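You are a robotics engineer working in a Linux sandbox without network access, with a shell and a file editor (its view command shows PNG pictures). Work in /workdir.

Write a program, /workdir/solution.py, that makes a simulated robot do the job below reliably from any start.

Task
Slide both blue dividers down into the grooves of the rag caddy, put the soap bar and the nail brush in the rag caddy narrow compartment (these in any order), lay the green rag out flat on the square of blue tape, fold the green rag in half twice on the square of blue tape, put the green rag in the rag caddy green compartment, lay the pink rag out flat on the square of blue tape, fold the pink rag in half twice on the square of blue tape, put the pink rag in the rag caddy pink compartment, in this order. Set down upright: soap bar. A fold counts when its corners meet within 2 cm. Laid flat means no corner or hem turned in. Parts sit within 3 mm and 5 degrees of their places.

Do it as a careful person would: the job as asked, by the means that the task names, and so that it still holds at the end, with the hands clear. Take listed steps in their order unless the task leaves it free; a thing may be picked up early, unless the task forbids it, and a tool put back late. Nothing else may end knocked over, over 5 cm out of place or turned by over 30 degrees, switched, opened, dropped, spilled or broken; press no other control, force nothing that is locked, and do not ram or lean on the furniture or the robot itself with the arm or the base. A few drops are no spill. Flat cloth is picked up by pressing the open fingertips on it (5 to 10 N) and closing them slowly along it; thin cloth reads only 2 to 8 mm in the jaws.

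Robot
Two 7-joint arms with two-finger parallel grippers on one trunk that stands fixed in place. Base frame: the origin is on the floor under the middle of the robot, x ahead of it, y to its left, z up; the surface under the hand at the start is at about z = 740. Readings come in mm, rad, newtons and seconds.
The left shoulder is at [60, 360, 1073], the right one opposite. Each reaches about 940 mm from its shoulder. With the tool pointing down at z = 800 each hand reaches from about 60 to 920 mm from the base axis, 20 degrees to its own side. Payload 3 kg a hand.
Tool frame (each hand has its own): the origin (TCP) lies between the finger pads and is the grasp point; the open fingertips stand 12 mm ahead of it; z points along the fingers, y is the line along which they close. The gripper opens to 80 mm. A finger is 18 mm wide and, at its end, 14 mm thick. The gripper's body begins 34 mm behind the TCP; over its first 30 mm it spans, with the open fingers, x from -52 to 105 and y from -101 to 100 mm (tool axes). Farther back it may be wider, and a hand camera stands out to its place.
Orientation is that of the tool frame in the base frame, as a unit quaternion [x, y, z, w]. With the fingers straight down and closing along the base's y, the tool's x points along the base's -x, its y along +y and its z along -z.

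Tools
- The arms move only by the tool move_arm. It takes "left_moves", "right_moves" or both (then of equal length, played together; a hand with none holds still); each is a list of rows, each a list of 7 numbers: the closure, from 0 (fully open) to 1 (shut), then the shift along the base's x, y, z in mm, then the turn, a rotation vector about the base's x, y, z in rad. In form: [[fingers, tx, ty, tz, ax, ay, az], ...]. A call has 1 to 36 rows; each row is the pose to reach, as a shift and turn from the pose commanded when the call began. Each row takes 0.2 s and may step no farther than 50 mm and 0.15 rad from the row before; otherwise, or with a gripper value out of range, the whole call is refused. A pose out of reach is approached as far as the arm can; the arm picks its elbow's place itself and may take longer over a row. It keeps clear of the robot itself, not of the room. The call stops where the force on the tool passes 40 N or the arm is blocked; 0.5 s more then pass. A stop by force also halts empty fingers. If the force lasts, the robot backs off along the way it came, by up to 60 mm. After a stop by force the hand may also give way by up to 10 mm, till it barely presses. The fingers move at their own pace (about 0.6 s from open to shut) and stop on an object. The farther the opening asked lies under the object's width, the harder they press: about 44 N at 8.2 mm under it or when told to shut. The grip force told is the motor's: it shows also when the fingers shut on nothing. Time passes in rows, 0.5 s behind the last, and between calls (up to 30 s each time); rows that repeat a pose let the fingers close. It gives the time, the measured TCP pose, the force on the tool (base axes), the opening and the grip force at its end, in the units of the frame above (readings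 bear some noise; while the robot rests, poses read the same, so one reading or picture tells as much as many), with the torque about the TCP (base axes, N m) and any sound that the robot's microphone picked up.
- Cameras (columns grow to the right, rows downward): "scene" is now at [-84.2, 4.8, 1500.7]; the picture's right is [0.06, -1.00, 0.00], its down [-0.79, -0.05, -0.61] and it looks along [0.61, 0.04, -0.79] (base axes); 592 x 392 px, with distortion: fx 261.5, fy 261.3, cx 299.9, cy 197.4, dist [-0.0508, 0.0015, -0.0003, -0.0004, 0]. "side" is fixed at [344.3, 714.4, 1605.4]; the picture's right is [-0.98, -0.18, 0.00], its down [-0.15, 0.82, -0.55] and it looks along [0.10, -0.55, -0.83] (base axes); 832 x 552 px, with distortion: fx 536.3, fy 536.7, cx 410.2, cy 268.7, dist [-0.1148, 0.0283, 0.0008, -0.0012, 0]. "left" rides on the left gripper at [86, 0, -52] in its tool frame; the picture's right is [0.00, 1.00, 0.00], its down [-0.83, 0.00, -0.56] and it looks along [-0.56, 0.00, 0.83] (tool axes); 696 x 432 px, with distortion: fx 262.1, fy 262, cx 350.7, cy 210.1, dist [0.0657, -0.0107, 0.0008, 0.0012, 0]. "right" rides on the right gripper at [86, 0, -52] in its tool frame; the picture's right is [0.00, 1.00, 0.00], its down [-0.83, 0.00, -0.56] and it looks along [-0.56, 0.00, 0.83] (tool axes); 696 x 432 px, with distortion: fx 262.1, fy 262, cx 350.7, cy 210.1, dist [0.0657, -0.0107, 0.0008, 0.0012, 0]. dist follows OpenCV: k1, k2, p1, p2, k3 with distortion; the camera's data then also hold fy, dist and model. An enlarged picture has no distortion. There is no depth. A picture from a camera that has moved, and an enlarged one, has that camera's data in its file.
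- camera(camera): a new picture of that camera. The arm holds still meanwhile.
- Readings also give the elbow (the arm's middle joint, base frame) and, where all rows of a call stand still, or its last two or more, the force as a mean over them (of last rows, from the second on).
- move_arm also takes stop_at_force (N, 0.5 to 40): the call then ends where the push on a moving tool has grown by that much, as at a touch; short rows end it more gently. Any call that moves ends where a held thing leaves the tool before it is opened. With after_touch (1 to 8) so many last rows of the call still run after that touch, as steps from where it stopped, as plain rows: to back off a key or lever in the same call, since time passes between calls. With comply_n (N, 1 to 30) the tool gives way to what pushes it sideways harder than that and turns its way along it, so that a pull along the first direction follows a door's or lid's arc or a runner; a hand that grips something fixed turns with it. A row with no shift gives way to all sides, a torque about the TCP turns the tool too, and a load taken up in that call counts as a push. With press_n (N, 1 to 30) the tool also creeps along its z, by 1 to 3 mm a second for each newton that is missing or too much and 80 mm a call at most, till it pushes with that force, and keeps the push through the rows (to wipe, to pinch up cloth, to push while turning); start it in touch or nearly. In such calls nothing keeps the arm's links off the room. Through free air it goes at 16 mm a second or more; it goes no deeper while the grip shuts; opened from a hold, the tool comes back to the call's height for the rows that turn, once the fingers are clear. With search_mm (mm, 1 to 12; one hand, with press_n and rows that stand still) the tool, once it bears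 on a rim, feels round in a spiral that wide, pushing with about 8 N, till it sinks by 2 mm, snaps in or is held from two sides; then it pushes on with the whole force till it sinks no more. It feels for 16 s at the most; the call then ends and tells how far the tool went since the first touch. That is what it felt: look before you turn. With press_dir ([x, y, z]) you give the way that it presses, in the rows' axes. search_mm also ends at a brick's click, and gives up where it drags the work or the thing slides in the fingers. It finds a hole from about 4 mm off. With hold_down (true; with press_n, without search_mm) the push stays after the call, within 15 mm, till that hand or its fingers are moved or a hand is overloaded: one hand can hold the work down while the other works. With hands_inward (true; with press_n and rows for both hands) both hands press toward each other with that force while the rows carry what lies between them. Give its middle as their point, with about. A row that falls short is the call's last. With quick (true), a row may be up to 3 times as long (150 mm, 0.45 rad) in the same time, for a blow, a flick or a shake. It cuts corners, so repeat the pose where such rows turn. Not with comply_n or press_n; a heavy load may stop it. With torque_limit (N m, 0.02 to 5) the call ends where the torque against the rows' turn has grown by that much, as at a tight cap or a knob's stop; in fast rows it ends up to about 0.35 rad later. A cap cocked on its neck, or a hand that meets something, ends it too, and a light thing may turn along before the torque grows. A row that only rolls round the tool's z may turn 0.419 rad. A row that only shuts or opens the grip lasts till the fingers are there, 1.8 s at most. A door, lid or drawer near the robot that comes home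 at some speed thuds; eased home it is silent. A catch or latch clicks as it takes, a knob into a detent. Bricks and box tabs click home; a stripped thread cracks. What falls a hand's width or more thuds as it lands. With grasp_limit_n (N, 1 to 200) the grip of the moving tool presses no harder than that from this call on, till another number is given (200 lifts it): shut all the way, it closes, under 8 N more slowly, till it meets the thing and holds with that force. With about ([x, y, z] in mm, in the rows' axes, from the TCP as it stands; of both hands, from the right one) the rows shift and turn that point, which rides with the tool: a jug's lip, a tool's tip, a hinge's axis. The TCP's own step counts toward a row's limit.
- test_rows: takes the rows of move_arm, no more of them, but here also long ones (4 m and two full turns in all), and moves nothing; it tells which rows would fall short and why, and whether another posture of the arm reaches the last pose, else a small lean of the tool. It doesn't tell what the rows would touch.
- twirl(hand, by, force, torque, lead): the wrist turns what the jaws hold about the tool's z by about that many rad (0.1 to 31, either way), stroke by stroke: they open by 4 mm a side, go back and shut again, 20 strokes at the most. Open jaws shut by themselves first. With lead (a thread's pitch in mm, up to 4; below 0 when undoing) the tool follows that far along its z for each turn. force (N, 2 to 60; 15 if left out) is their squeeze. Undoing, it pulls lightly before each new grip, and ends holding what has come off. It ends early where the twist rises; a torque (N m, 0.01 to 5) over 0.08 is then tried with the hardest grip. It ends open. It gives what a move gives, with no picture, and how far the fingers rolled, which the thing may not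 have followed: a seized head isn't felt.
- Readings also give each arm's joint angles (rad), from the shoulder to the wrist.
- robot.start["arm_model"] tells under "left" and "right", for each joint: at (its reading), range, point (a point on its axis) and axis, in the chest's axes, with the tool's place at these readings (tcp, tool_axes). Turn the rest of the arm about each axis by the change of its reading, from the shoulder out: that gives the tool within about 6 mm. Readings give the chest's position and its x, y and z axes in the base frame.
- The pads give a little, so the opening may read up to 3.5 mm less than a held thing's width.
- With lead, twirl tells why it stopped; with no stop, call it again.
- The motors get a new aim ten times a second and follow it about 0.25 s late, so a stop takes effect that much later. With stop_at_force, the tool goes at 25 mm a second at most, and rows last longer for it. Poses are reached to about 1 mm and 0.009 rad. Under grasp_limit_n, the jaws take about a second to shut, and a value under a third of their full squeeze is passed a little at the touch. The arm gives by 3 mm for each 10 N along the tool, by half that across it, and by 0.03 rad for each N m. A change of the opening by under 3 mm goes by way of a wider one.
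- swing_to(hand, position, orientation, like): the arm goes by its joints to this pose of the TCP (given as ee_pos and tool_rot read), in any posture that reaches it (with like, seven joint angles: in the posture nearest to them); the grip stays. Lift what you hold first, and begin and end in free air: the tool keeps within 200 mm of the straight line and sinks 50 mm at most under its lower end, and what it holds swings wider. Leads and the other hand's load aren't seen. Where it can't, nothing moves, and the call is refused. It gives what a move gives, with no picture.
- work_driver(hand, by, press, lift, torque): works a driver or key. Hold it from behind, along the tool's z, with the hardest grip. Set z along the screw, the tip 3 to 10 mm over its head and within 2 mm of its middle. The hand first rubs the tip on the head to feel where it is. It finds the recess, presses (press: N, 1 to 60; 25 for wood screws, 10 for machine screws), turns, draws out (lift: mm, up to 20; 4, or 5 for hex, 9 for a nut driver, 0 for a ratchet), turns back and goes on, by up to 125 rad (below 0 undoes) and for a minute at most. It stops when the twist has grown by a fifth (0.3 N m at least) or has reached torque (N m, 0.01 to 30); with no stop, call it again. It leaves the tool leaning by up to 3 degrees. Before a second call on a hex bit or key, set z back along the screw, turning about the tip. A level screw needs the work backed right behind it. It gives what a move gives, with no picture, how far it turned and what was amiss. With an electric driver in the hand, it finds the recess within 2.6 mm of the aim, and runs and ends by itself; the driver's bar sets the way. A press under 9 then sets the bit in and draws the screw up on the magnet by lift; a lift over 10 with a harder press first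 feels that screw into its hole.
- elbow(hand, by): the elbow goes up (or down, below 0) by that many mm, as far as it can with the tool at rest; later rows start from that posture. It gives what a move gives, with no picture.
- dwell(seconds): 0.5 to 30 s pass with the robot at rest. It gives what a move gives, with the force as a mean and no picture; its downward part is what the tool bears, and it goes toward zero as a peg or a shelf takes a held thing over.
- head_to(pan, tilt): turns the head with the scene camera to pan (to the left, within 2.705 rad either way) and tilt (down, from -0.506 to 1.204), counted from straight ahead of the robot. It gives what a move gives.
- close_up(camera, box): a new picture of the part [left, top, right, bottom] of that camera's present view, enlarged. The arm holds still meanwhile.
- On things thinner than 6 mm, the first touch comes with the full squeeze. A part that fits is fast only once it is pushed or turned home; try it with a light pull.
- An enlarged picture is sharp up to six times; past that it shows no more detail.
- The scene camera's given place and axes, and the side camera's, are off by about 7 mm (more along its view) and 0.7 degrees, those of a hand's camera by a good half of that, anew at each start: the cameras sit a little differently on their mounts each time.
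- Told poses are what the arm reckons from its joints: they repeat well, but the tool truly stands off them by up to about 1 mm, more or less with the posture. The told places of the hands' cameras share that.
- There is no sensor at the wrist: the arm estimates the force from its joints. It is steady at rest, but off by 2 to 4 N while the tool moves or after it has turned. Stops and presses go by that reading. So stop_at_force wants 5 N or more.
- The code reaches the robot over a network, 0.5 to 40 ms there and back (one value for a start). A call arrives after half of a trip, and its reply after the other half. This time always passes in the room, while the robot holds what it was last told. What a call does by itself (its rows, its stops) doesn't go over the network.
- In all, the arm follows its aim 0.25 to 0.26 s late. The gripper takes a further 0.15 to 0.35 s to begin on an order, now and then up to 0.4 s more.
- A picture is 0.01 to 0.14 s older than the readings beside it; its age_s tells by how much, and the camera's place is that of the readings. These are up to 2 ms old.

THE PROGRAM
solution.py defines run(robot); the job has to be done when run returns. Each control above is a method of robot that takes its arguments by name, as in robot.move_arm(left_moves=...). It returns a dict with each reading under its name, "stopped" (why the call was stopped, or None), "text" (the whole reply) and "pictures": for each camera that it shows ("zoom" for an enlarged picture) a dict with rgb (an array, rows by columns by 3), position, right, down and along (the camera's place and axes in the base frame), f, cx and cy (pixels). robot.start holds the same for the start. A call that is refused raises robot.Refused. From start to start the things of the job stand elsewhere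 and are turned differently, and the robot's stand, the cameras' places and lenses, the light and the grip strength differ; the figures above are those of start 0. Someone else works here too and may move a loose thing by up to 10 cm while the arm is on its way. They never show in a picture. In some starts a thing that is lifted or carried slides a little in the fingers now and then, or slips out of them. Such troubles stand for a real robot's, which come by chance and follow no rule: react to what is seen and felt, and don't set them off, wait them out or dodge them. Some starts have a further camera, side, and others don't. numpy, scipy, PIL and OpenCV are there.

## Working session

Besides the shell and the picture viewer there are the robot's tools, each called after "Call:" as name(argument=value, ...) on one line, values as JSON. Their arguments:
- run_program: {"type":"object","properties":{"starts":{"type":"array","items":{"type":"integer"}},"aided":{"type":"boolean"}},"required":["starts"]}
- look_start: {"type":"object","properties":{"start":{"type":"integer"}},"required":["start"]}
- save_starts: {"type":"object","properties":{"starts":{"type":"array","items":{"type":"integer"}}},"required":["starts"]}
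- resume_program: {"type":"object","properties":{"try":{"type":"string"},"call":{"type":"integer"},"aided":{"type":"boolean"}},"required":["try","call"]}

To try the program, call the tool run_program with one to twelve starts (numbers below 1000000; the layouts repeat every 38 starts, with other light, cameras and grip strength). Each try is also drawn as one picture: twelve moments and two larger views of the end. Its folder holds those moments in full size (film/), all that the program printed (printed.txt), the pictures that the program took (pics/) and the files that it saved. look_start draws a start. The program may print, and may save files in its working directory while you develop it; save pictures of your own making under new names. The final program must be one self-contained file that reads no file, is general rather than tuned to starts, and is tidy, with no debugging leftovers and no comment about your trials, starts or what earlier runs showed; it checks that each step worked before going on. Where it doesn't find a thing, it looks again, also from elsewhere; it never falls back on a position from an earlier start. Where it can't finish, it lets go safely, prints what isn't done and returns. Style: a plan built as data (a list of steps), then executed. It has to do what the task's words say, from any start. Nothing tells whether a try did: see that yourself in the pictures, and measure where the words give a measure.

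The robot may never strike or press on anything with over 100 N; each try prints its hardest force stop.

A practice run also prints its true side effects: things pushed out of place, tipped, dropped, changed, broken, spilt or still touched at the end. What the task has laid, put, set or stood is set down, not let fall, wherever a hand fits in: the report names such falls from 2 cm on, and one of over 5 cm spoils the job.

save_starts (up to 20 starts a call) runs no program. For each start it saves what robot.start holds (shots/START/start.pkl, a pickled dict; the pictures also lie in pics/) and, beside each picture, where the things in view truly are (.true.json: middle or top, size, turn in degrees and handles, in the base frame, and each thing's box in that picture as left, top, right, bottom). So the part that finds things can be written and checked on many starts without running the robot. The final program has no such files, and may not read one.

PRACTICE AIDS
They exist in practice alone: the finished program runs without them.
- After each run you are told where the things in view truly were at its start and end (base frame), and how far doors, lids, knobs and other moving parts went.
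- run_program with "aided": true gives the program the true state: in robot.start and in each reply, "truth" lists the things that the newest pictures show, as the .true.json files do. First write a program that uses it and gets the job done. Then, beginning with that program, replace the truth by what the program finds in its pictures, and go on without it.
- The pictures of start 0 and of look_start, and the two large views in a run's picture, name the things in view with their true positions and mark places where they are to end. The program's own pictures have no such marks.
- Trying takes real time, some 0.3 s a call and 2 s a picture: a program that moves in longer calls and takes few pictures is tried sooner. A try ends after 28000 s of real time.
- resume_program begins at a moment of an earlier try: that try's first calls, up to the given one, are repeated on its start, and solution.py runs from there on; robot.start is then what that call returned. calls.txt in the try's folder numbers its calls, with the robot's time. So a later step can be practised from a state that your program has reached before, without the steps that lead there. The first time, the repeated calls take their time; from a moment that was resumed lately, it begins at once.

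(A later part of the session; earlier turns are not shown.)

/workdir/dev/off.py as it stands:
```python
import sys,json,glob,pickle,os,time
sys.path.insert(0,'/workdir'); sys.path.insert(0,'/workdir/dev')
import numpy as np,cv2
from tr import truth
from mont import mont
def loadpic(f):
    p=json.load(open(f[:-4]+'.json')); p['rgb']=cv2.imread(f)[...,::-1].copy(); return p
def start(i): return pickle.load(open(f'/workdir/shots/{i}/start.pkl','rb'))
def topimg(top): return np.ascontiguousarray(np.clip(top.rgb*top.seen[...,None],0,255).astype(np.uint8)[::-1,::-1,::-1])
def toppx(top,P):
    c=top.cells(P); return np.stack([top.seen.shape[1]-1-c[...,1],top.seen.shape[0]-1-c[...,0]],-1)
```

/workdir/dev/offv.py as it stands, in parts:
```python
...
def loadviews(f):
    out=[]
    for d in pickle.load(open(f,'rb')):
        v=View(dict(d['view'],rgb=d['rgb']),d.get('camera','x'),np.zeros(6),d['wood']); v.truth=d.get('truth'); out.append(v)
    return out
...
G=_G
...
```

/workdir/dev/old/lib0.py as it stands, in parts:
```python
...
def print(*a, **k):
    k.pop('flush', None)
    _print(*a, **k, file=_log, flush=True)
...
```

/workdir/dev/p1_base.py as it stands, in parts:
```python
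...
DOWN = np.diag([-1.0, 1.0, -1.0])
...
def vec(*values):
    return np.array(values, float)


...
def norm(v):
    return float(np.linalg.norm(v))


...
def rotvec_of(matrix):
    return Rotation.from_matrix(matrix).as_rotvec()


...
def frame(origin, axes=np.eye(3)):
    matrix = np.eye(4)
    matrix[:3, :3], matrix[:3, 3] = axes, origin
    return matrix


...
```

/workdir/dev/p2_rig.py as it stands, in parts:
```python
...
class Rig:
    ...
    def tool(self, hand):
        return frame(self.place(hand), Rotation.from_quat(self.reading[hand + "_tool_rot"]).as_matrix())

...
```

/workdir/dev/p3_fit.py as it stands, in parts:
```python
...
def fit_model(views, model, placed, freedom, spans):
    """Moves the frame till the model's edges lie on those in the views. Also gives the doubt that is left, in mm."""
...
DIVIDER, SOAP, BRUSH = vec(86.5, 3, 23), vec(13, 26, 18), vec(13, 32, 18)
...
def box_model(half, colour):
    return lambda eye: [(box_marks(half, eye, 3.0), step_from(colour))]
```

```bash
cd /workdir/runs/030_start0; cut -c1-260 log.txt; ls
```

```text
[0s c0 r0] ===== find the square of tape
[12s c11 r14] calib [439.6 -39.6] 0.21 n [230, 236, 298, 269, 270, 193, 306] med 0.173 ('left', [0.26, -0.53, 0.3], [3.0, 3.8, 6.0]) ('right', [0.13, -0.04, 0.16], [0.8, -3.4, 2.7]) ('scene', [-0.13, -0.22, -0.15], [-1.2, 2.5, -4.4])
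[12s c11 r14] ===== find the caddy and the board
[12s c13 r18] survey score 0.92 doubt 0.45 rag caddy (287, 307, 0.13) [-2.3 -0.5 -0.2] [-6.4 -1.6 -1. ]
[12s c14 r19] survey score 0.77 doubt 0.97 divider board (187, 197, 0.13) [-4.5 -0.3 -0.2] [-10.4  -1.6   0. ]
[12s c14 r19] ===== slide the caddy clear of the square
[12s c14 r20] plan rag caddy [503.7 346.5   2. ] (array([583.7, 386.5,   2. ]), ('left', ((86.5, 20), 1.5707963267948966, 39.0, 38, 7), np.float64(0.46808010375164877)))
[18s c16 r22] recheck doubt 0.72 rag caddy (224, 227, 0.16) [-1.5 -0.5 -0.1]
[26s c19 r27] slide grip | l p[447.8 414.1 779.4] y26.8 F[ 1.  -0.6  0.8] w6.8
[30s c20 r31] slid | l p[526.1 454.7 779.1] y27.1 F[-2.9 -0.3 -0.2] w6.8
[36s c24 r36] recheck doubt 0.67 rag caddy (231, 231, 0.14) [-1.5  0.4  0.1]
[36s c24 r36] ===== bring the board within reach
[36s c24 r36] ===== measure the caddy
[36s c26 r37] recheck doubt 0.64 rag caddy (231, 231, 0.09) [-1.6  0.4  0. ]
[48s c34 r47] calib [583.6 387.3] 116.88 n [301, 231, 280, 208] med 0.162 ('left', [0.3, -0.43, 0.17], [3.3, 3.8, 6.1])
[48s c34 r47] learnt rag caddy (231, 231, 0.09) [-1.4  0.3 -0.1]
[48s c34 r47] ===== slide the first divider into its grooves
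[50s c36 r50] recheck doubt 1.34 divider board (112, 115, 0.11) [-0.4  0.  -0.4]
[54s c39 r55] survey score 0.77 doubt 0.97 divider board (187, 197, 0.12) [-4.5 -0.3 -0.2] [-10.4  -1.6   0. ]
[59s c41 r57] recheck doubt 1.25 divider board (113, 116, 0.11) [-0.6 -0.3 -0.4]
[63s c43 r61] on board doubt 2.03 divider (147, 147, 0.13) [552.7  33.7 769. ] tilt 0.0 err [-0.3  0.7  0. ] true tilt 0
[67s c46 r64] grip divider | l p[553.2  33.5 778.8] y15.6 F[-0.7  0.   0.5] w5.4
[71s c49 r69] recheck doubt 0.28 rag caddy (247, 247, 0.14) [-1.3  0.1 -0.2]
[71s c50 r70] in jaws doubt 64.43 [12.  0.  8.] divider (66, 122, 1.33) [599.5 408.2 842.2] tilt 1.2 err [-5.5 11.2  2.2] true tilt 0
[73s c52 r72] recheck doubt 0.61 rag caddy (141, 141, 0.18) [-1.4  0.6 -0.2]
[73s c53 r72] in jaws doubt 120.01 [ 9.9 -0.   7.3] divider (60, 116, 0.7) [605.4 396.  809.7] tilt 0.5 err [-4.6  9.   2.7] true tilt 1
[77s c56 r76]    STOP move_arm stopped in row 7 (left hand): the force on the tool changed by as much as was asked; the commanded pose now li
[77s c56 r76] inserted short 33.5 | l p[609.5 390.2 810.1] y-62.9 F[1.7 0.6 0.3] w5.4
[78s c58 r78] recheck doubt 0.56 rag caddy (144, 144, 0.12) [-1.4  0.3 -0.1]
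[78s c59 r79] in jaws doubt 120.05 [13.2 -0.   6.9] divider (47, 105, 1.67) [602.5 400.5 809.5] tilt 2.6 err [-6.5 12.5  2.5] true tilt 1
[84s c63 r85]    STOP move_arm stopped in row 5 (left hand): the force on the tool changed by as much as was asked; the commanded pose now li
[84s c63 r85] inserted short 20.7 | l p[610.2 386.4 796.1] y-63.2 F[-0.5  0.8  2.3] w5.4
[85s c65 r86] recheck doubt 0.52 rag caddy (142, 142, 0.13) [-1.2 -0.  -0.1]
[85s c66 r87] in jaws doubt 120.01 [36.2 -0.  13.3] divider (53, 103, 0.67) [593.1 417.8 802.7] tilt 10.4 err [-17.9  34.8  -3.3] true tilt 12
[88s c69 r91]    STOP move_arm stopped in row 5 (left hand): the force on the tool changed by as much as was asked; the commanded pose now li
[88s c69 r91] inserted short 36.3 | l p[621.5 362.2 810.4] y-63.1 F[-0.1 -1.1  0.9] w5.4
[89s c71 r93] recheck doubt 0.40 rag caddy (137, 137, 0.1) [-2.  -0.2 -0.1]
[89s c72 r93] in jaws doubt 120.03 [33.7 -0.  14.6] divider (69, 125, 0.69) [604.9 395.9 807. ] tilt 1.4 err [-17.1  32.9   2. ] true tilt 2
[93s c75 r97]    STOP move_arm stopped in row 4 (left hand): the force on the tool changed by as much as was asked; the commanded pose now li
[93s c75 r97] inserted short 36.1 | l p[622.7 365.3 811.3] y-63.3 F[-0.1  0.5  0.4] w5.4
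[94s c77 r99] recheck doubt 0.40 rag caddy (141, 141, 0.17) [-2.3  0.  -0.1]
[94s c78 r99] in jaws doubt 68.47 [86.9 -0.  28. ] divider (58, 113, 0.88) [579.3 446.7 808.5] tilt 0.6 err [-41.7  81.7   3.5] true tilt 0
[97s c81 r102]    STOP move_arm stopped in row 4 (left hand): the force on the tool changed by as much as was asked; the commanded pose now li
[97s c81 r102] inserted short 38.8 | l p[645.4 316.6 812.2] y-63.1 F[-0.5  1.  -1.1] w5.4
[98s c83 r104] recheck doubt 0.39 rag caddy (111, 111, 0.14) [-1.9 -0.4 -0. ]
[98s c84 r105] in jaws doubt 120.03 [85.2 -0.  27.5] divider (54, 103, 0.72) [604.3 396.6 808. ] tilt 0.8 err [-41.7  79.6   4. ] true tilt 0
[102s c87 r108]    STOP move_arm stopped in row 3 (left hand): the force on the tool changed by as much as was asked; the commanded pose now li
[102s c87 r108] inserted short 39.0 | l p[645.8 316.2 812. ] y-63.0 F[-1.2  0.1  0.5] w5.4
[103s c89 r110] recheck doubt 0.37 rag caddy (113, 113, 0.09) [-2.  -0.1 -0.1]
[103s c90 r111] in jaws doubt 120.04 [82.9 -0.  28.6] divider (71, 107, 0.56) [606.  395.2 807.2] tilt 0.1 err [-40.   78.2   3.2] true tilt 1
[106s c93 r114]    STOP move_arm stopped in row 4 (left hand): the force on the tool changed by as much as was asked; the commanded pose now li
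[106s c93 r114] inserted short 37.4 | l p[642.2 320.4 812.1] y-63.1 F[-0.9  0.9  1.5] w5.4
[107s c95 r116] recheck doubt 0.36 rag caddy (117, 117, 0.1) [-1.9 -0.2 -0.1]
[107s c96 r117] in jaws doubt 120.05 [82.5 -0.  26.6] divider (57, 107, 0.47) [605.2 396.5 810.8] tilt 1.3 err [-38.8  77.5   5.8] true tilt 1
[110s c99 r120]    STOP move_arm stopped in row 4 (left hand): the force on the tool changed by as much as was asked; the commanded pose now li
[110s c99 r120] inserted short 38.1 | l p[644.9 319.  812.3] y-63.1 F[-0.1 -0.3 -0.2] w5.4
[111s c101 r122] recheck doubt 0.37 rag caddy (114, 114, 0.12) [-2.  -0.5 -0.1]
[111s c102 r122] in jaws doubt 120.03 [81.3 -0.  25.7] divider (57, 111, 0.52) [604.9 396.3 808.7] tilt 0.2 err [-39.1  76.3   4.7] true tilt 0
[115s c105 r126]    STOP move_arm stopped in row 4 (left hand): the force on the tool changed by as much as was asked; the commanded pose now li
[115s c105 r126] inserted short 38.6 | l p[644.  322.1 812.3] y-63.1 F[-0.1 -0.6  0.3] w5.4
[116s c107 r128] recheck doubt 0.39 rag caddy (115, 115, 0.15) [-1.9 -0.1 -0. ]
[116s c108 r128] in jaws doubt 120.01 [79.1 -0.  26.9] divider (73, 115, 0.62) [605.4 396.3 807.6] tilt 0.7 err [-37.6  74.3   3.6] true tilt 0
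[119s c111 r132]    STOP move_arm stopped in row 4 (left hand): the force on the tool changed by as much as was asked; the commanded pose now li
[119s c111 r132] inserted short 36.2 | l p[641.9 322.  812.1] y-63.1 F[ 0.8 -0.6 -0.6] w5.4
[119s c111 r132] TROUBLE a divider does not find its grooves
[119s c111 r132] ===== slide the second divider into its grooves
[122s c113 r134] recheck doubt 1.04 divider board (145, 156, 0.21) [-0.4 -0.  -0.4]
[125s c115 r137] on board doubt 1.99 divider (142, 143, 0.21) [540.4  75.8 769. ] tilt 0.0 err [-0.6 -0.2  0. ] true tilt 0
[130s c118 r140] grip divider | l p[540.5  76.  779.3] y15.5 F[-0.4 -1.1 -0.7] w5.4
[134s c121 r145] recheck doubt 0.47 rag caddy (200, 200, 0.18) [-2.   0.1 -0.1]
[134s c122 r146] in jaws doubt 120.01 [-5.5  0.   9.1] divider (77, 122, 0.92) [452.9 313.9 842.6] tilt 1.0 err [ 1.9 -4.1  1.6] true tilt 0
[135s c124 r148] recheck doubt 0.57 rag caddy (156, 156, 0.24) [-2.2  0.2 -0.1]
[135s c125 r149] in jaws doubt 88.32 [12.8  0.   8.4] divider (58, 118, 1.75) [441.7 335.5 808.8] tilt 0.7 err [-6.3 12.5  1.8] true tilt 1
[139s c128 r153]    STOP move_arm stopped in row 7 (left hand): the force on the tool changed by as much as was asked; the commanded pose now li
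[139s c128 r153] inserted short 31.5 | l p[455.8 309.  809.4] y-63.1 F[-0.2  0.8 -0.3] w5.4
[140s c130 r155] recheck doubt 0.71 rag caddy (116, 116, 0.14) [-2.2  0.1 -0. ]
[140s c131 r156] in jaws doubt 120.02 [15.9  0.   9. ] divider (74, 121, 0.69) [447.8 321.1 808.3] tilt 1.4 err [-8.2 15.1  1.3] true tilt 2
[144s c134 r159]    STOP move_arm stopped in row 7 (left hand): the force on the tool changed by as much as was asked; the commanded pose now li
[144s c134 r159] inserted short 31.8 | l p[457.2 305.3 809.9] y-63.3 F[ 0.6 -1.  -1.4] w5.4
[145s c136 r161] recheck doubt 0.72 rag caddy (120, 120, 0.19) [-2.2  0.2 -0. ]
[145s c137 r162] in jaws doubt 120.04 [18.9  0.   8.8] divider (72, 121, 0.78) [448.2 321.8 809.6] tilt 1.7 err [-9.8 17.8  1.6] true tilt 3
[149s c140 r165]    STOP move_arm stopped in row 7 (left hand): the force on the tool changed by as much as was asked; the commanded pose now li
[149s c140 r165] inserted short 33.0 | l p[458.  301.4 810.5] y-63.3 F[2.1 3.3 0.7] w5.4
[150s c142 r167] recheck doubt 0.71 rag caddy (114, 114, 0.17) [-2.1 -0.1  0. ]
[150s c143 r168] in jaws doubt 120.03 [17.2  0.   8. ] divider (62, 122, 1.08) [450.1 317.9 809.8] tilt 0.4 err [-8.9 16.9  2.8] true tilt 1
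[153s c146 r171]    STOP move_arm stopped in row 3 (left hand): the force on the tool changed by as much as was asked; the commanded pose now li
[153s c146 r171] inserted short 35.3 | l p[459.1 303.2 811.6] y-62.9 F[-0.8  2.1 -0.1] w5.4
[154s c148 r173] recheck doubt 0.70 rag caddy (115, 115, 0.19) [-2.1 -0.1 -0.1]
[154s c149 r173] in jaws doubt 120.05 [15.8  0.   8.5] divider (71, 125, 0.77) [450.7 317.7 808.2] tilt 0.1 err [-8.3 15.7  2.2] true tilt 1
[159s c152 r177]    STOP move_arm stopped in row 7 (left hand): the force on the tool changed by as much as was asked; the commanded pose now li
[159s c152 r177] inserted short 31.8 | l p[457.4 306.3 808.8] y-62.9 F[ 1.2 -1.4 -0.7] w5.4
[160s c154 r179] recheck doubt 0.71 rag caddy (116, 116, 0.18) [-2.  -0.3 -0. ]
[160s c155 r180] in jaws doubt 120.04 [19.4  0.   8. ] divider (59, 115, 0.69) [447.9 321.3 809.8] tilt 2.9 err [-10.1  19.3   2.8] true tilt 3
[163s c158 r183]    STOP move_arm stopped in row 3 (left hand): the force on the tool changed by as much as was asked; the commanded pose now li
[163s c158 r183] inserted short 36.9 | l p[458.9 300.  812.3] y-62.9 F[0.5 0.7 2.1] w5.4
[164s c160 r185] recheck doubt 0.68 rag caddy (115, 115, 0.2) [-2.  -0.1  0. ]
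[164s c161 r186] in jaws doubt 120.02 [19.   0.   9.7] divider (71, 120, 0.87) [450.7 317.9 807.1] tilt 0.5 err [-9.3 18.9  2.1] true tilt 0
[168s c164 r189]    STOP move_arm stopped in row 5 (left hand): the force on the tool changed by as much as was asked; the commanded pose now li
[168s c164 r189] inserted short 34.5 | l p[457.5 301.4 811.7] y-63.0 F[-0.7  0.   0.6] w5.4
[169s c166 r190] recheck doubt 0.67 rag caddy (117, 117, 0.18) [-1.8 -0.3 -0. ]
[169s c167 r191] in jaws doubt 120.00 [17.   0.   8.8] divider (61, 117, 0.8) [450.9 317.3 809.8] tilt 0.5 err [-8.1 16.3  2.8] true tilt 0
[172s c170 r194]    STOP move_arm stopped in row 3 (left hand): the force on the tool changed by as much as was asked; the commanded pose now li
[172s c170 r194] inserted short 35.5 | l p[459.9 302.8 811.8] y-63.0 F[-0.9  0.3  1.8] w5.4
[173s c172 r196] recheck doubt 0.66 rag caddy (117, 117, 0.16) [-1.9 -0.2  0.1]
[173s c173 r196] in jaws doubt 120.04 [15.4  0.   8.5] divider (67, 117, 0.8) [450.9 316.9 808.9] tilt 0.3 err [-8.1 14.9  2.9] true tilt 1
[176s c176 r200]    STOP move_arm stopped in row 6 (left hand): the force on the tool changed by as much as was asked; the commanded pose now li
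[176s c176 r200] inserted short 34.2 | l p[458.7 305.2 810.5] y-63.0 F[ 0.1  1.4 -1.1] w5.4
[178s c178 r202] recheck doubt 0.65 rag caddy (119, 119, 0.12) [-2.3 -0.2  0. ]
[178s c179 r202] in jaws doubt 119.97 [13.8  0.   7. ] divider (58, 113, 0.82) [451.1 316.9 810. ] tilt 0.5 err [-6.9 13.9  4. ] true tilt 1
[181s c182 r206]    STOP move_arm stopped in row 6 (left hand): the force on the tool changed by as much as was asked; the commanded pose now li
[181s c182 r206] inserted short 34.9 | l p[456.4 304.7 809.5] y-63.2 F[-1.1 -1.5 -0.8] w5.4
[181s c182 r206] TROUBLE a divider does not find its grooves
[181s c182 r206] ===== put the nail brush in
[184s c183 r208]    TEXT heard: thud
[184s c184 r209] recheck doubt 0.85 divider board (141, 155, 0.24) [-0.1  0.5  0.6]
[191s c187 r213] grip nail brush | l p[737.8 107.4 772.6] y15.5 F[ 1.6 -2.   1.4] w63.4
[195s c190 r218] recheck doubt 1.24 rag caddy (116, 116, 0.3) [-2.   0.4 -0.2]
[198s c192 r222]    STOP move_arm stopped in row 9 (left hand): the force on the tool changed by as much as was asked; the commanded pose now li
[198s c192 r222] set short 30.2 | l p[439.2 289.4 802.8] y27.0 F[-0.8  0.8 -0.4] w63.4
[199s c194 r224] recheck doubt 1.10 rag caddy (115, 115, 0.15) [-2.5 -0.2 -0.2]
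[203s c196 r228]    STOP move_arm stopped in row 9 (left hand): the force on the tool changed by as much as was asked; the commanded pose now li
[203s c196 r228] set short 30.7 | l p[438.6 288.5 803.3] y26.7 F[-0.3 -1.   0.2] w63.4
[204s c198 r230] recheck doubt 1.12 rag caddy (121, 121, 0.11) [-2.4  0.2 -0.1]
[207s c200 r234]    STOP move_arm stopped in row 9 (left hand): the force on the tool changed by as much as was asked; the commanded pose now li
[207s c200 r234] set short 30.3 | l p[435.8 287.3 802.9] y26.6 F[-0.9 -0.6  2.5] w63.4
[208s c202 r235] recheck doubt 1.28 rag caddy (116, 116, 0.18) [-2.   0.2 -0.2]
[211s c204 r239]    STOP move_arm stopped in row 9 (left hand): the force on the tool changed by as much as was asked; the commanded pose now li
[211s c204 r239] set short 30.2 | l p[443.4 291.5 802.8] y27.1 F[1.7 3.2 1. ] w63.4
[212s c206 r241] recheck doubt 1.26 rag caddy (125, 125, 0.2) [-1.7  0.4 -0.2]
[215s c208 r244]    STOP move_arm stopped in row 9 (left hand): the force on the tool changed by as much as was asked; the commanded pose now li
[215s c208 r244] set short 30.2 | l p[440.  289.6 802.8] y27.1 F[-1.7  0.6  0.4] w63.4
[215s c208 r244] TROUBLE the nail brush does not go into the narrow compartment
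[215s c208 r244] ===== put the soap bar in
[219s c209 r249]    TEXT heard: thud
[219s c210 r250] recheck doubt 0.81 divider board (153, 167, 0.41) [-0.7  0.2  0.6]
[223s c212 r253] on board doubt 5.43 soap bar (57, 59, 0.7) [675.9  91.  764. ] tilt 0.0 err [0.9 1.  0. ] true tilt 0
[226s c214 r256] recheck doubt 0.97 divider board (143, 163, 0.42) [-0.8  0.2  0.5]
[230s c216 r259] on board doubt 5.70 soap bar (57, 59, 0.77) [676.1  90.7 764. ] tilt 0.0 err [1.1 0.7 0. ] true tilt 0
[234s c218 r262] recheck doubt 0.84 divider board (152, 164, 0.55) [-0.7 -0.2  0.6]
[237s c220 r265] on board doubt 6.76 soap bar (57, 68, 0.86) [675.4  90.8 764. ] tilt 0.0 err [0.4 0.8 0. ] true tilt 0
[246s c226 r271] recheck doubt 0.69 rag caddy (215, 215, 0.13) [-2.  -0.3 -0.1]
[248s c228 r274] recheck doubt 0.98 divider board (152, 170, 0.4) [-0.6  0.2  0.6]
[248s c228 r274] LOST soap bar {'name': 'soap bar', 'centre': [675.0, 90.0, 764.0], 'size': [52.0, 26.0, 36.0], 'yaw': 105.0, 'tilt': 0, 'foot_top_z': [746.0, 782.0]}
[248s c228 r274] TROUBLE the soap bar is lost
[248s c228 r274] ===== slide the board clear of the square
[248s c228 r275] plan divider board [609.4  72.2   0.3] (array([849.4,  32.2,   1.1]), ('right', ((-115.0, 0), 0.0, 22.0, 80, 66), np.float64(0.2714789207524914)))
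[256s c231 r281] recheck doubt 3.19 divider board (133, 167, 0.59) [0.2 0.5 0.7]
[260s c234 r286] survey score 0.74 doubt 1.32 divider board (171, 182, 0.17) [-3.6  0.3  0.7] [-5.4 -1.6  1. ]
[264s c236 r290] recheck doubt 3.15 divider board (134, 169, 0.62) [0.2 0.3 0.7]
[268s c239 r294] survey score 0.74 doubt 1.34 divider board (171, 181, 0.17) [-3.7  0.3  0.6] [-5.4 -1.6  1. ]
[272s c241 r297] recheck doubt 5.30 divider board (124, 167, 0.61) [0.5 0.3 0.8]
[276s c244 r302] survey score 0.74 doubt 1.35 divider board (175, 182, 0.18) [-3.6  0.3  0.7] [-5.4 -1.6  1. ]
[276s c244 r302] TROUBLE the divider board cannot be made out
[276s c244 r302] ===== put the board and the caddy back
[276s c246 r306] survey score 0.83 doubt 0.53 rag caddy (246, 272, 0.12) [-3.3  0.2  0. ] [-6.4 -1.6 -1. ]
[276s c246 r307] plan rag caddy [582.7 387.2   2. ] (array([504.5, 346.5,   2. ]), ('left', ((86.5, 20), 1.5707963267948966, 39.0, 38, 7), np.float64(0.4716618543836305)))
[282s c248 r310] recheck doubt 0.67 rag caddy (216, 216, 0.1) [-2.  -0.5 -0.1]
[290s c251 r316] slide grip | l p[526.8 454.3 778.7] y26.9 F[ 0.2 -0.6  0.1] w6.8
[294s c252 r322] slid | l p[447.7 414.9 779.1] y27.1 F[0.8 1.9 0.4] w6.8
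[299s c256 r327] recheck doubt 0.73 rag caddy (215, 215, 0.17) [-1.5 -1.   0.3]
[302s c258 r330] done
calls.txt
film
film.png
k01_jaws.pkl
k02_jaws.pkl
k03_jaws.pkl
k04_jaws.pkl
k05_jaws.pkl
k06_jaws.pkl
k07_jaws.pkl
k08_jaws.pkl
k09_jaws.pkl
k10_jaws.pkl
k11_jaws.pkl
k12_jaws.pkl
k13_jaws.pkl
k14_jaws.pkl
k15_jaws.pkl
k16_jaws.pkl
k17_jaws.pkl
k18_jaws.pkl
k19_jaws.pkl
k20_jaws.pkl
k21_jaws.pkl
k22_jaws.pkl
k23_lost.pkl
log.txt
pics
printed.txt
solution.py
states.pkl
```

View /workdir/runs/030_start0/film.png

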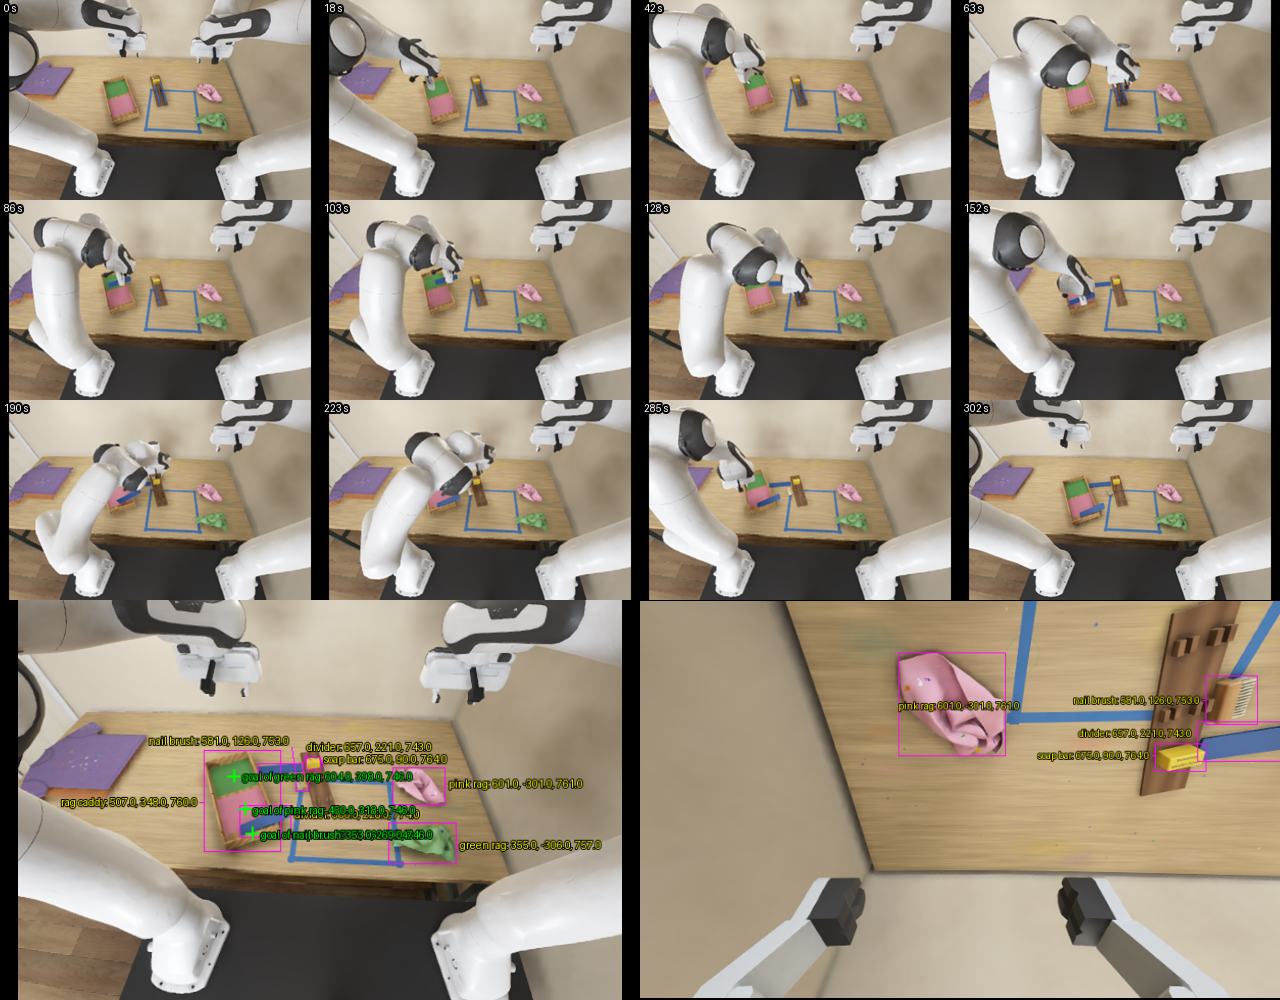

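```bash
cd /workdir/dev; cat offv.py; python3 - <<'E'
import pickle, numpy as np, cv2
ims=[]
for f in ('k01','k02','k12'):
    vs=pickle.load(open(f'/workdir/runs/030_start0/{f}_jaws.pkl','rb'))
    ims.append(np.hstack([cv2.resize(v['rgb'],(640,397))[...,::-1] for v in vs]))
cv2.imwrite('/tmp/m.png',np.vstack(ims))
E
```

```text
from off import *
import math
_G={}
exec(open('/workdir/dev/p1_base.py').read()); exec(open('/workdir/dev/p3_fit.py').read())
np.set_printoptions(precision=1,suppress=True,linewidth=200)
def loadviews(f):
    out=[]
    for d in pickle.load(open(f,'rb')):
        v=View(dict(d['view'],rgb=d['rgb']),d.get('camera','x'),np.zeros(6),d['wood']); v.truth=d.get('truth'); out.append(v)
    return out
def tpose(t): return vec(*(t.get('centre') or t['top'])[:2], math.radians(t['yaw']))
def dp(a,b): return np.r_[a[:2]-b[:2],math.degrees(wrap(a[2]-b[2]))]
G=_G
log=print
exec(open('/workdir/dev/p4_cal.py').read())
```

View /tmp/m.png

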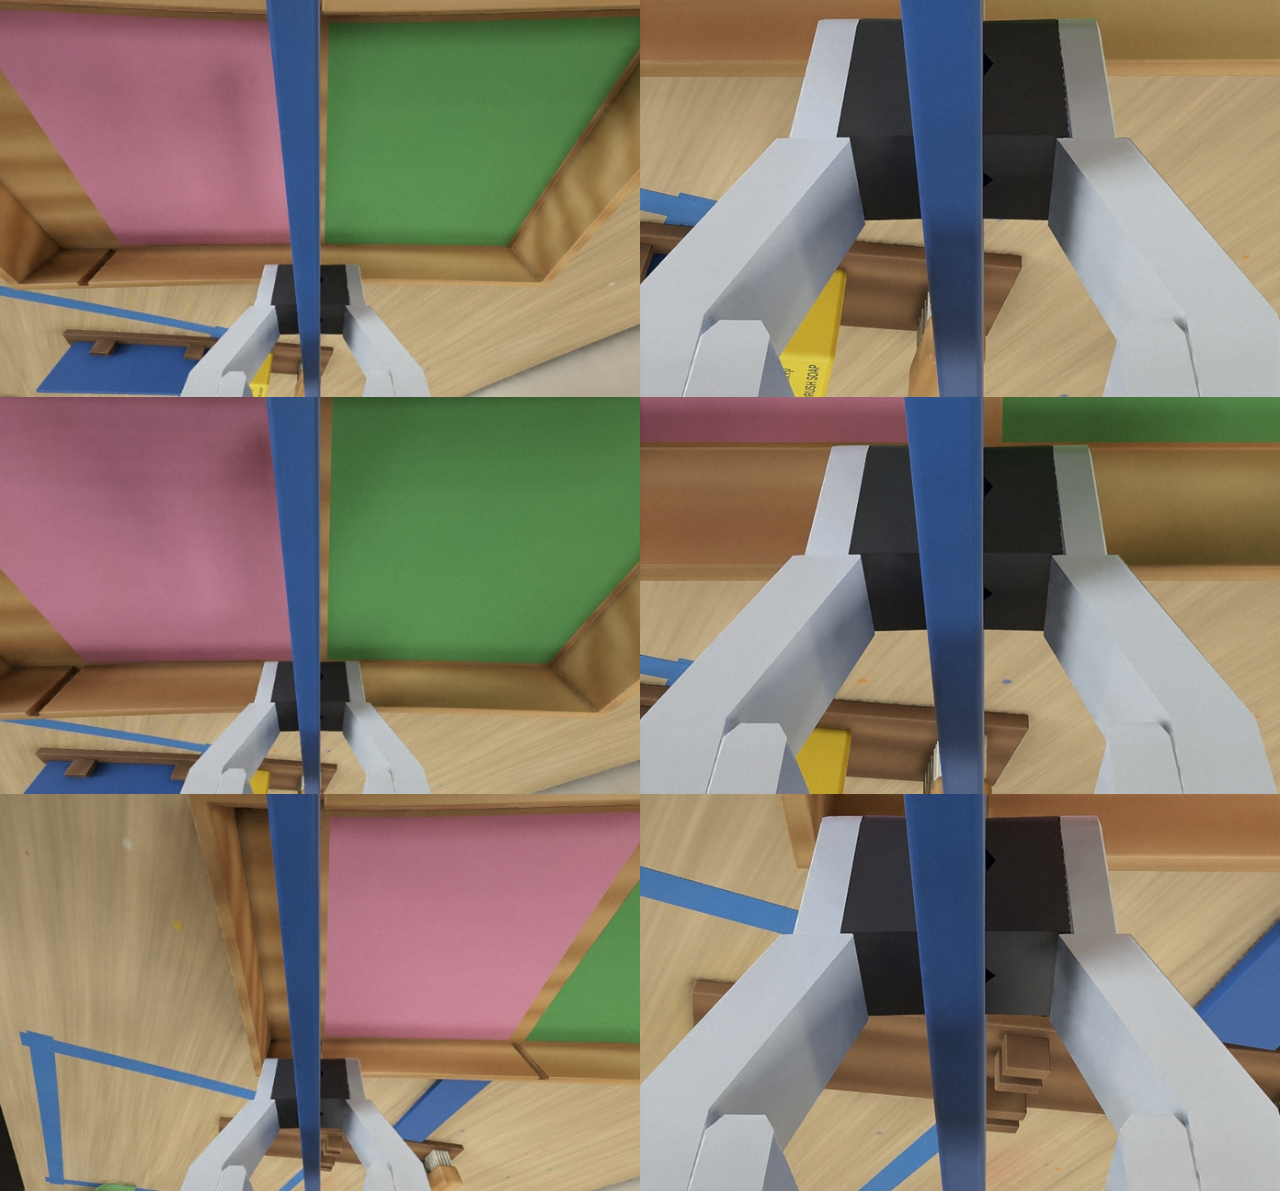

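```bash
cd /workdir/dev; cat > t_jaws.py <<'E'
from offv import *
import glob
for f in sorted(glob.glob('/workdir/runs/030_start0/k*_jaws.pkl'))[:14]:
    raw=pickle.load(open(f,'rb')); vs=loadviews(f); tool=raw[0]['tool']
    nominal=frame((0,0,10.0),DOWN)
    t=min(raw[0]['truth']['dividers'],key=lambda t:norm(t['centre']-tool[:3,3]))
    out=[]
    for views in (vs[:1],vs):
        placed,doubt=fit_model(views,box_model(DIVIDER,'blue'),tool@nominal,(1,2,4,5),(6,2,1,0.5))
        h=np.linalg.inv(nominal)@np.linalg.inv(tool)@placed
        out+= [np.round(h[:3,3],2).tolist(),np.degrees(rotvec_of(h[:3,:3])).round(2).tolist(),round(doubt,2),G['fit']]
    print(f[-12:-9],*out,'true',(tool[:3,:3].T@(t['centre']-tool[:3,3])),t['tilt'])
E
python3 t_jaws.py
```

```text
k01 [0.0, -1.05, -3.1] [0.0, -0.87, 0.26] 4.06 (111, 112, 0.25) [-0.03, -0.97, -3.53] [0.0, -0.77, 0.37] 2.11 (156, 160, 0.28) true [-0.5 -0.2 10.2] 0
k02 [-0.0, -1.04, -3.26] [0.0, -0.69, 0.27] 3.89 (114, 114, 0.25) [-0.03, -1.0, -3.05] [0.0, -0.6, 0.28] 2.15 (161, 165, 0.24) true [-0.1  0.1 10.3] 1
k03 [0.02, -0.89, -2.9] [-0.0, -1.08, 0.03] 3.95 (111, 112, 0.23) [0.0, -0.94, -1.85] [-0.0, -1.46, -0.04] 2.5 (153, 159, 0.29) true [-0.8  0.1  9.6] 1
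k04 [0.49, -0.81, -2.05] [-0.01, -14.46, 0.18] 6.55 (108, 108, 0.19) [0.45, -0.75, -1.48] [-0.02, -14.68, 0.22] 3.87 (162, 162, 0.26) true [-2.8  0.4  8.5] 12
k05 [0.54, -0.73, -2.24] [-0.01, -14.98, 0.1] 6.54 (108, 108, 0.19) [0.55, -0.74, -2.4] [-0.01, -15.07, 0.1] 4.48 (198, 198, 0.19) true [-2.9  0.4  8.4] 2
k06 [0.54, -0.94, -2.25] [-0.01, -14.87, -0.01] 6.52 (109, 109, 0.2) [0.61, -0.9, -2.58] [-0.01, -15.06, 0.03] 4.75 (199, 199, 0.25) true [-2.9  0.4  8.7] 0
k07 [0.62, -0.86, -2.71] [-0.01, -15.09, 0.06] 6.56 (108, 108, 0.2) [0.66, -0.93, -2.78] [-0.01, -15.06, 0.05] 4.71 (212, 212, 0.26) true [-2.8  0.3  8.8] 0
k08 [0.69, -0.74, -2.97] [-0.01, -15.05, 0.05] 6.58 (109, 109, 0.23) [0.75, -0.76, -3.13] [-0.01, -14.96, 0.04] 4.55 (214, 214, 0.23) true [-2.7  0.2  8.6] 1
k09 [0.55, -0.74, -2.13] [-0.01, -15.12, 0.13] 6.46 (109, 109, 0.2) [0.6, -0.76, -2.28] [-0.01, -15.1, 0.13] 4.5 (214, 214, 0.23) true [-2.4 -0.5  8.6] 1
k10 [0.48, -0.81, -1.85] [-0.01, -15.24, 0.11] 6.52 (108, 108, 0.23) [0.58, -0.85, -2.2] [-0.01, -15.1, 0.1] 4.56 (212, 212, 0.23) true [-2.9  0.2  9. ] 0
k11 [0.59, -0.65, -2.67] [-0.01, -15.04, 0.12] 6.62 (107, 107, 0.23) [0.65, -0.7, -2.86] [-0.01, -15.02, 0.11] 4.62 (212, 212, 0.26) true [-2.3 -0.1  8.8] 0
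k12 [-0.0, -0.75, -2.99] [0.0, -1.29, 0.29] 4.42 (106, 106, 0.31) [-0.04, -0.75, -3.2] [0.0, -0.89, 0.29] 2.34 (154, 157, 0.33) true [-1.   0.2 10.7] 0
k13 [-0.01, -0.98, -3.52] [0.0, -0.81, 0.36] 4.15 (110, 110, 0.31) [-0.04, -0.9, -3.75] [0.0, -0.65, 0.42] 2.09 (147, 153, 0.26) true [-1.2 -0.  10.4] 1
k14 [0.03, -0.73, -3.16] [-0.0, -1.31, 0.2] 4.24 (110, 110, 0.3) [0.01, -0.66, -2.9] [-0.0, -1.04, 0.19] 2.39 (162, 162, 0.3) true [-1.2  0.5 10.7] 2
```

```bash
cd /workdir/dev; cat > t_jaws.py <<'E'
from offv import *
import glob
for half in (vec(86.5,2.85,22.5),vec(86.5,2.8,22.5),vec(86.5,2.8,23),vec(86.5,2.9,22)):
  print(half.tolist())
  for f in [f'/workdir/runs/030_start0/k{k}_jaws.pkl' for k in ('01','02','04','12','13')]:
    raw=pickle.load(open(f,'rb')); vs=loadviews(f); tool=raw[0]['tool']
    nominal=frame((0,0,10.0),DOWN)
    out=[]
    for views in (vs[:1],vs):
        placed,doubt=fit_model(views,box_model(half,'blue'),tool@nominal,(1,2,4,5),(6,2,1,0.5))
        h=np.linalg.inv(nominal)@np.linalg.inv(tool)@placed
        out+= [np.round(h[1:3,3],2).tolist(),np.degrees(rotvec_of(h[:3,:3]))[1:].round(2).tolist(),G['fit'][2]]
    print('  ',f[-12:-9],*out)
E
python3 t_jaws.py
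```

```text
[86.5, 2.85, 22.5]
   k01 [-0.86, -0.55] [-1.01, 0.27] 0.25 [-0.76, -1.07] [-0.65, 0.35] 0.28
   k02 [-0.87, -0.91] [-0.62, 0.25] 0.26 [-0.81, -0.64] [-0.61, 0.27] 0.25
   k04 [-0.65, 1.18] [-14.3, 0.17] 0.22 [-0.59, 1.7] [-14.43, 0.19] 0.29
   k12 [-0.58, -0.72] [-1.13, 0.28] 0.27 [-0.57, -0.85] [-0.76, 0.27] 0.37
   k13 [-0.8, -1.25] [-0.7, 0.36] 0.3 [-0.71, -1.34] [-0.7, 0.42] 0.24
[86.5, 2.8, 22.5]
   k01 [-0.81, -0.09] [-0.75, 0.24] 0.28 [-0.7, -0.45] [-0.53, 0.33] 0.34
   k02 [-0.8, -0.15] [-0.77, 0.27] 0.24 [-0.76, -0.08] [-0.58, 0.27] 0.27
   k04 [-0.59, 2.23] [-14.52, 0.18] 0.21 [-0.53, 2.63] [-14.55, 0.21] 0.26
   k12 [-0.53, -0.08] [-1.17, 0.27] 0.3 [-0.51, -0.19] [-0.83, 0.28] 0.36
   k13 [-0.74, -0.57] [-0.77, 0.36] 0.32 [-0.65, -0.68] [-0.7, 0.42] 0.25
[86.5, 2.8, 23.0]
   k01 [-0.82, -0.55] [-1.0, 0.27] 0.25 [-0.72, -1.07] [-0.69, 0.36] 0.32
   k02 [-0.82, -0.85] [-0.64, 0.25] 0.27 [-0.78, -0.69] [-0.64, 0.28] 0.25
   k04 [-0.6, 1.68] [-14.52, 0.18] 0.23 [-0.53, 2.08] [-14.44, 0.2] 0.29
   k12 [-0.55, -0.73] [-1.08, 0.26] 0.29 [-0.52, -0.75] [-0.82, 0.28] 0.36
   k13 [-0.76, -1.15] [-0.74, 0.35] 0.32 [-0.68, -1.35] [-0.64, 0.41] 0.26
[86.5, 2.9, 22.0]
   k01 [-0.9, -0.72] [-0.75, 0.25] 0.25 [-0.81, -1.1] [-0.54, 0.33] 0.33
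   k02 [-0.9, -0.86] [-0.71, 0.27] 0.23 [-0.86, -0.75] [-0.58, 0.27] 0.25
   k04 [-0.7, 0.78] [-14.34, 0.17] 0.2 [-0.64, 1.28] [-14.45, 0.2] 0.27
   k12 [-0.62, -0.69] [-1.23, 0.28] 0.28 [-0.6, -0.82] [-0.9, 0.29] 0.33
   k13 [-0.84, -1.18] [-0.78, 0.36] 0.31 [-0.75, -1.27] [-0.74, 0.43] 0.25
```

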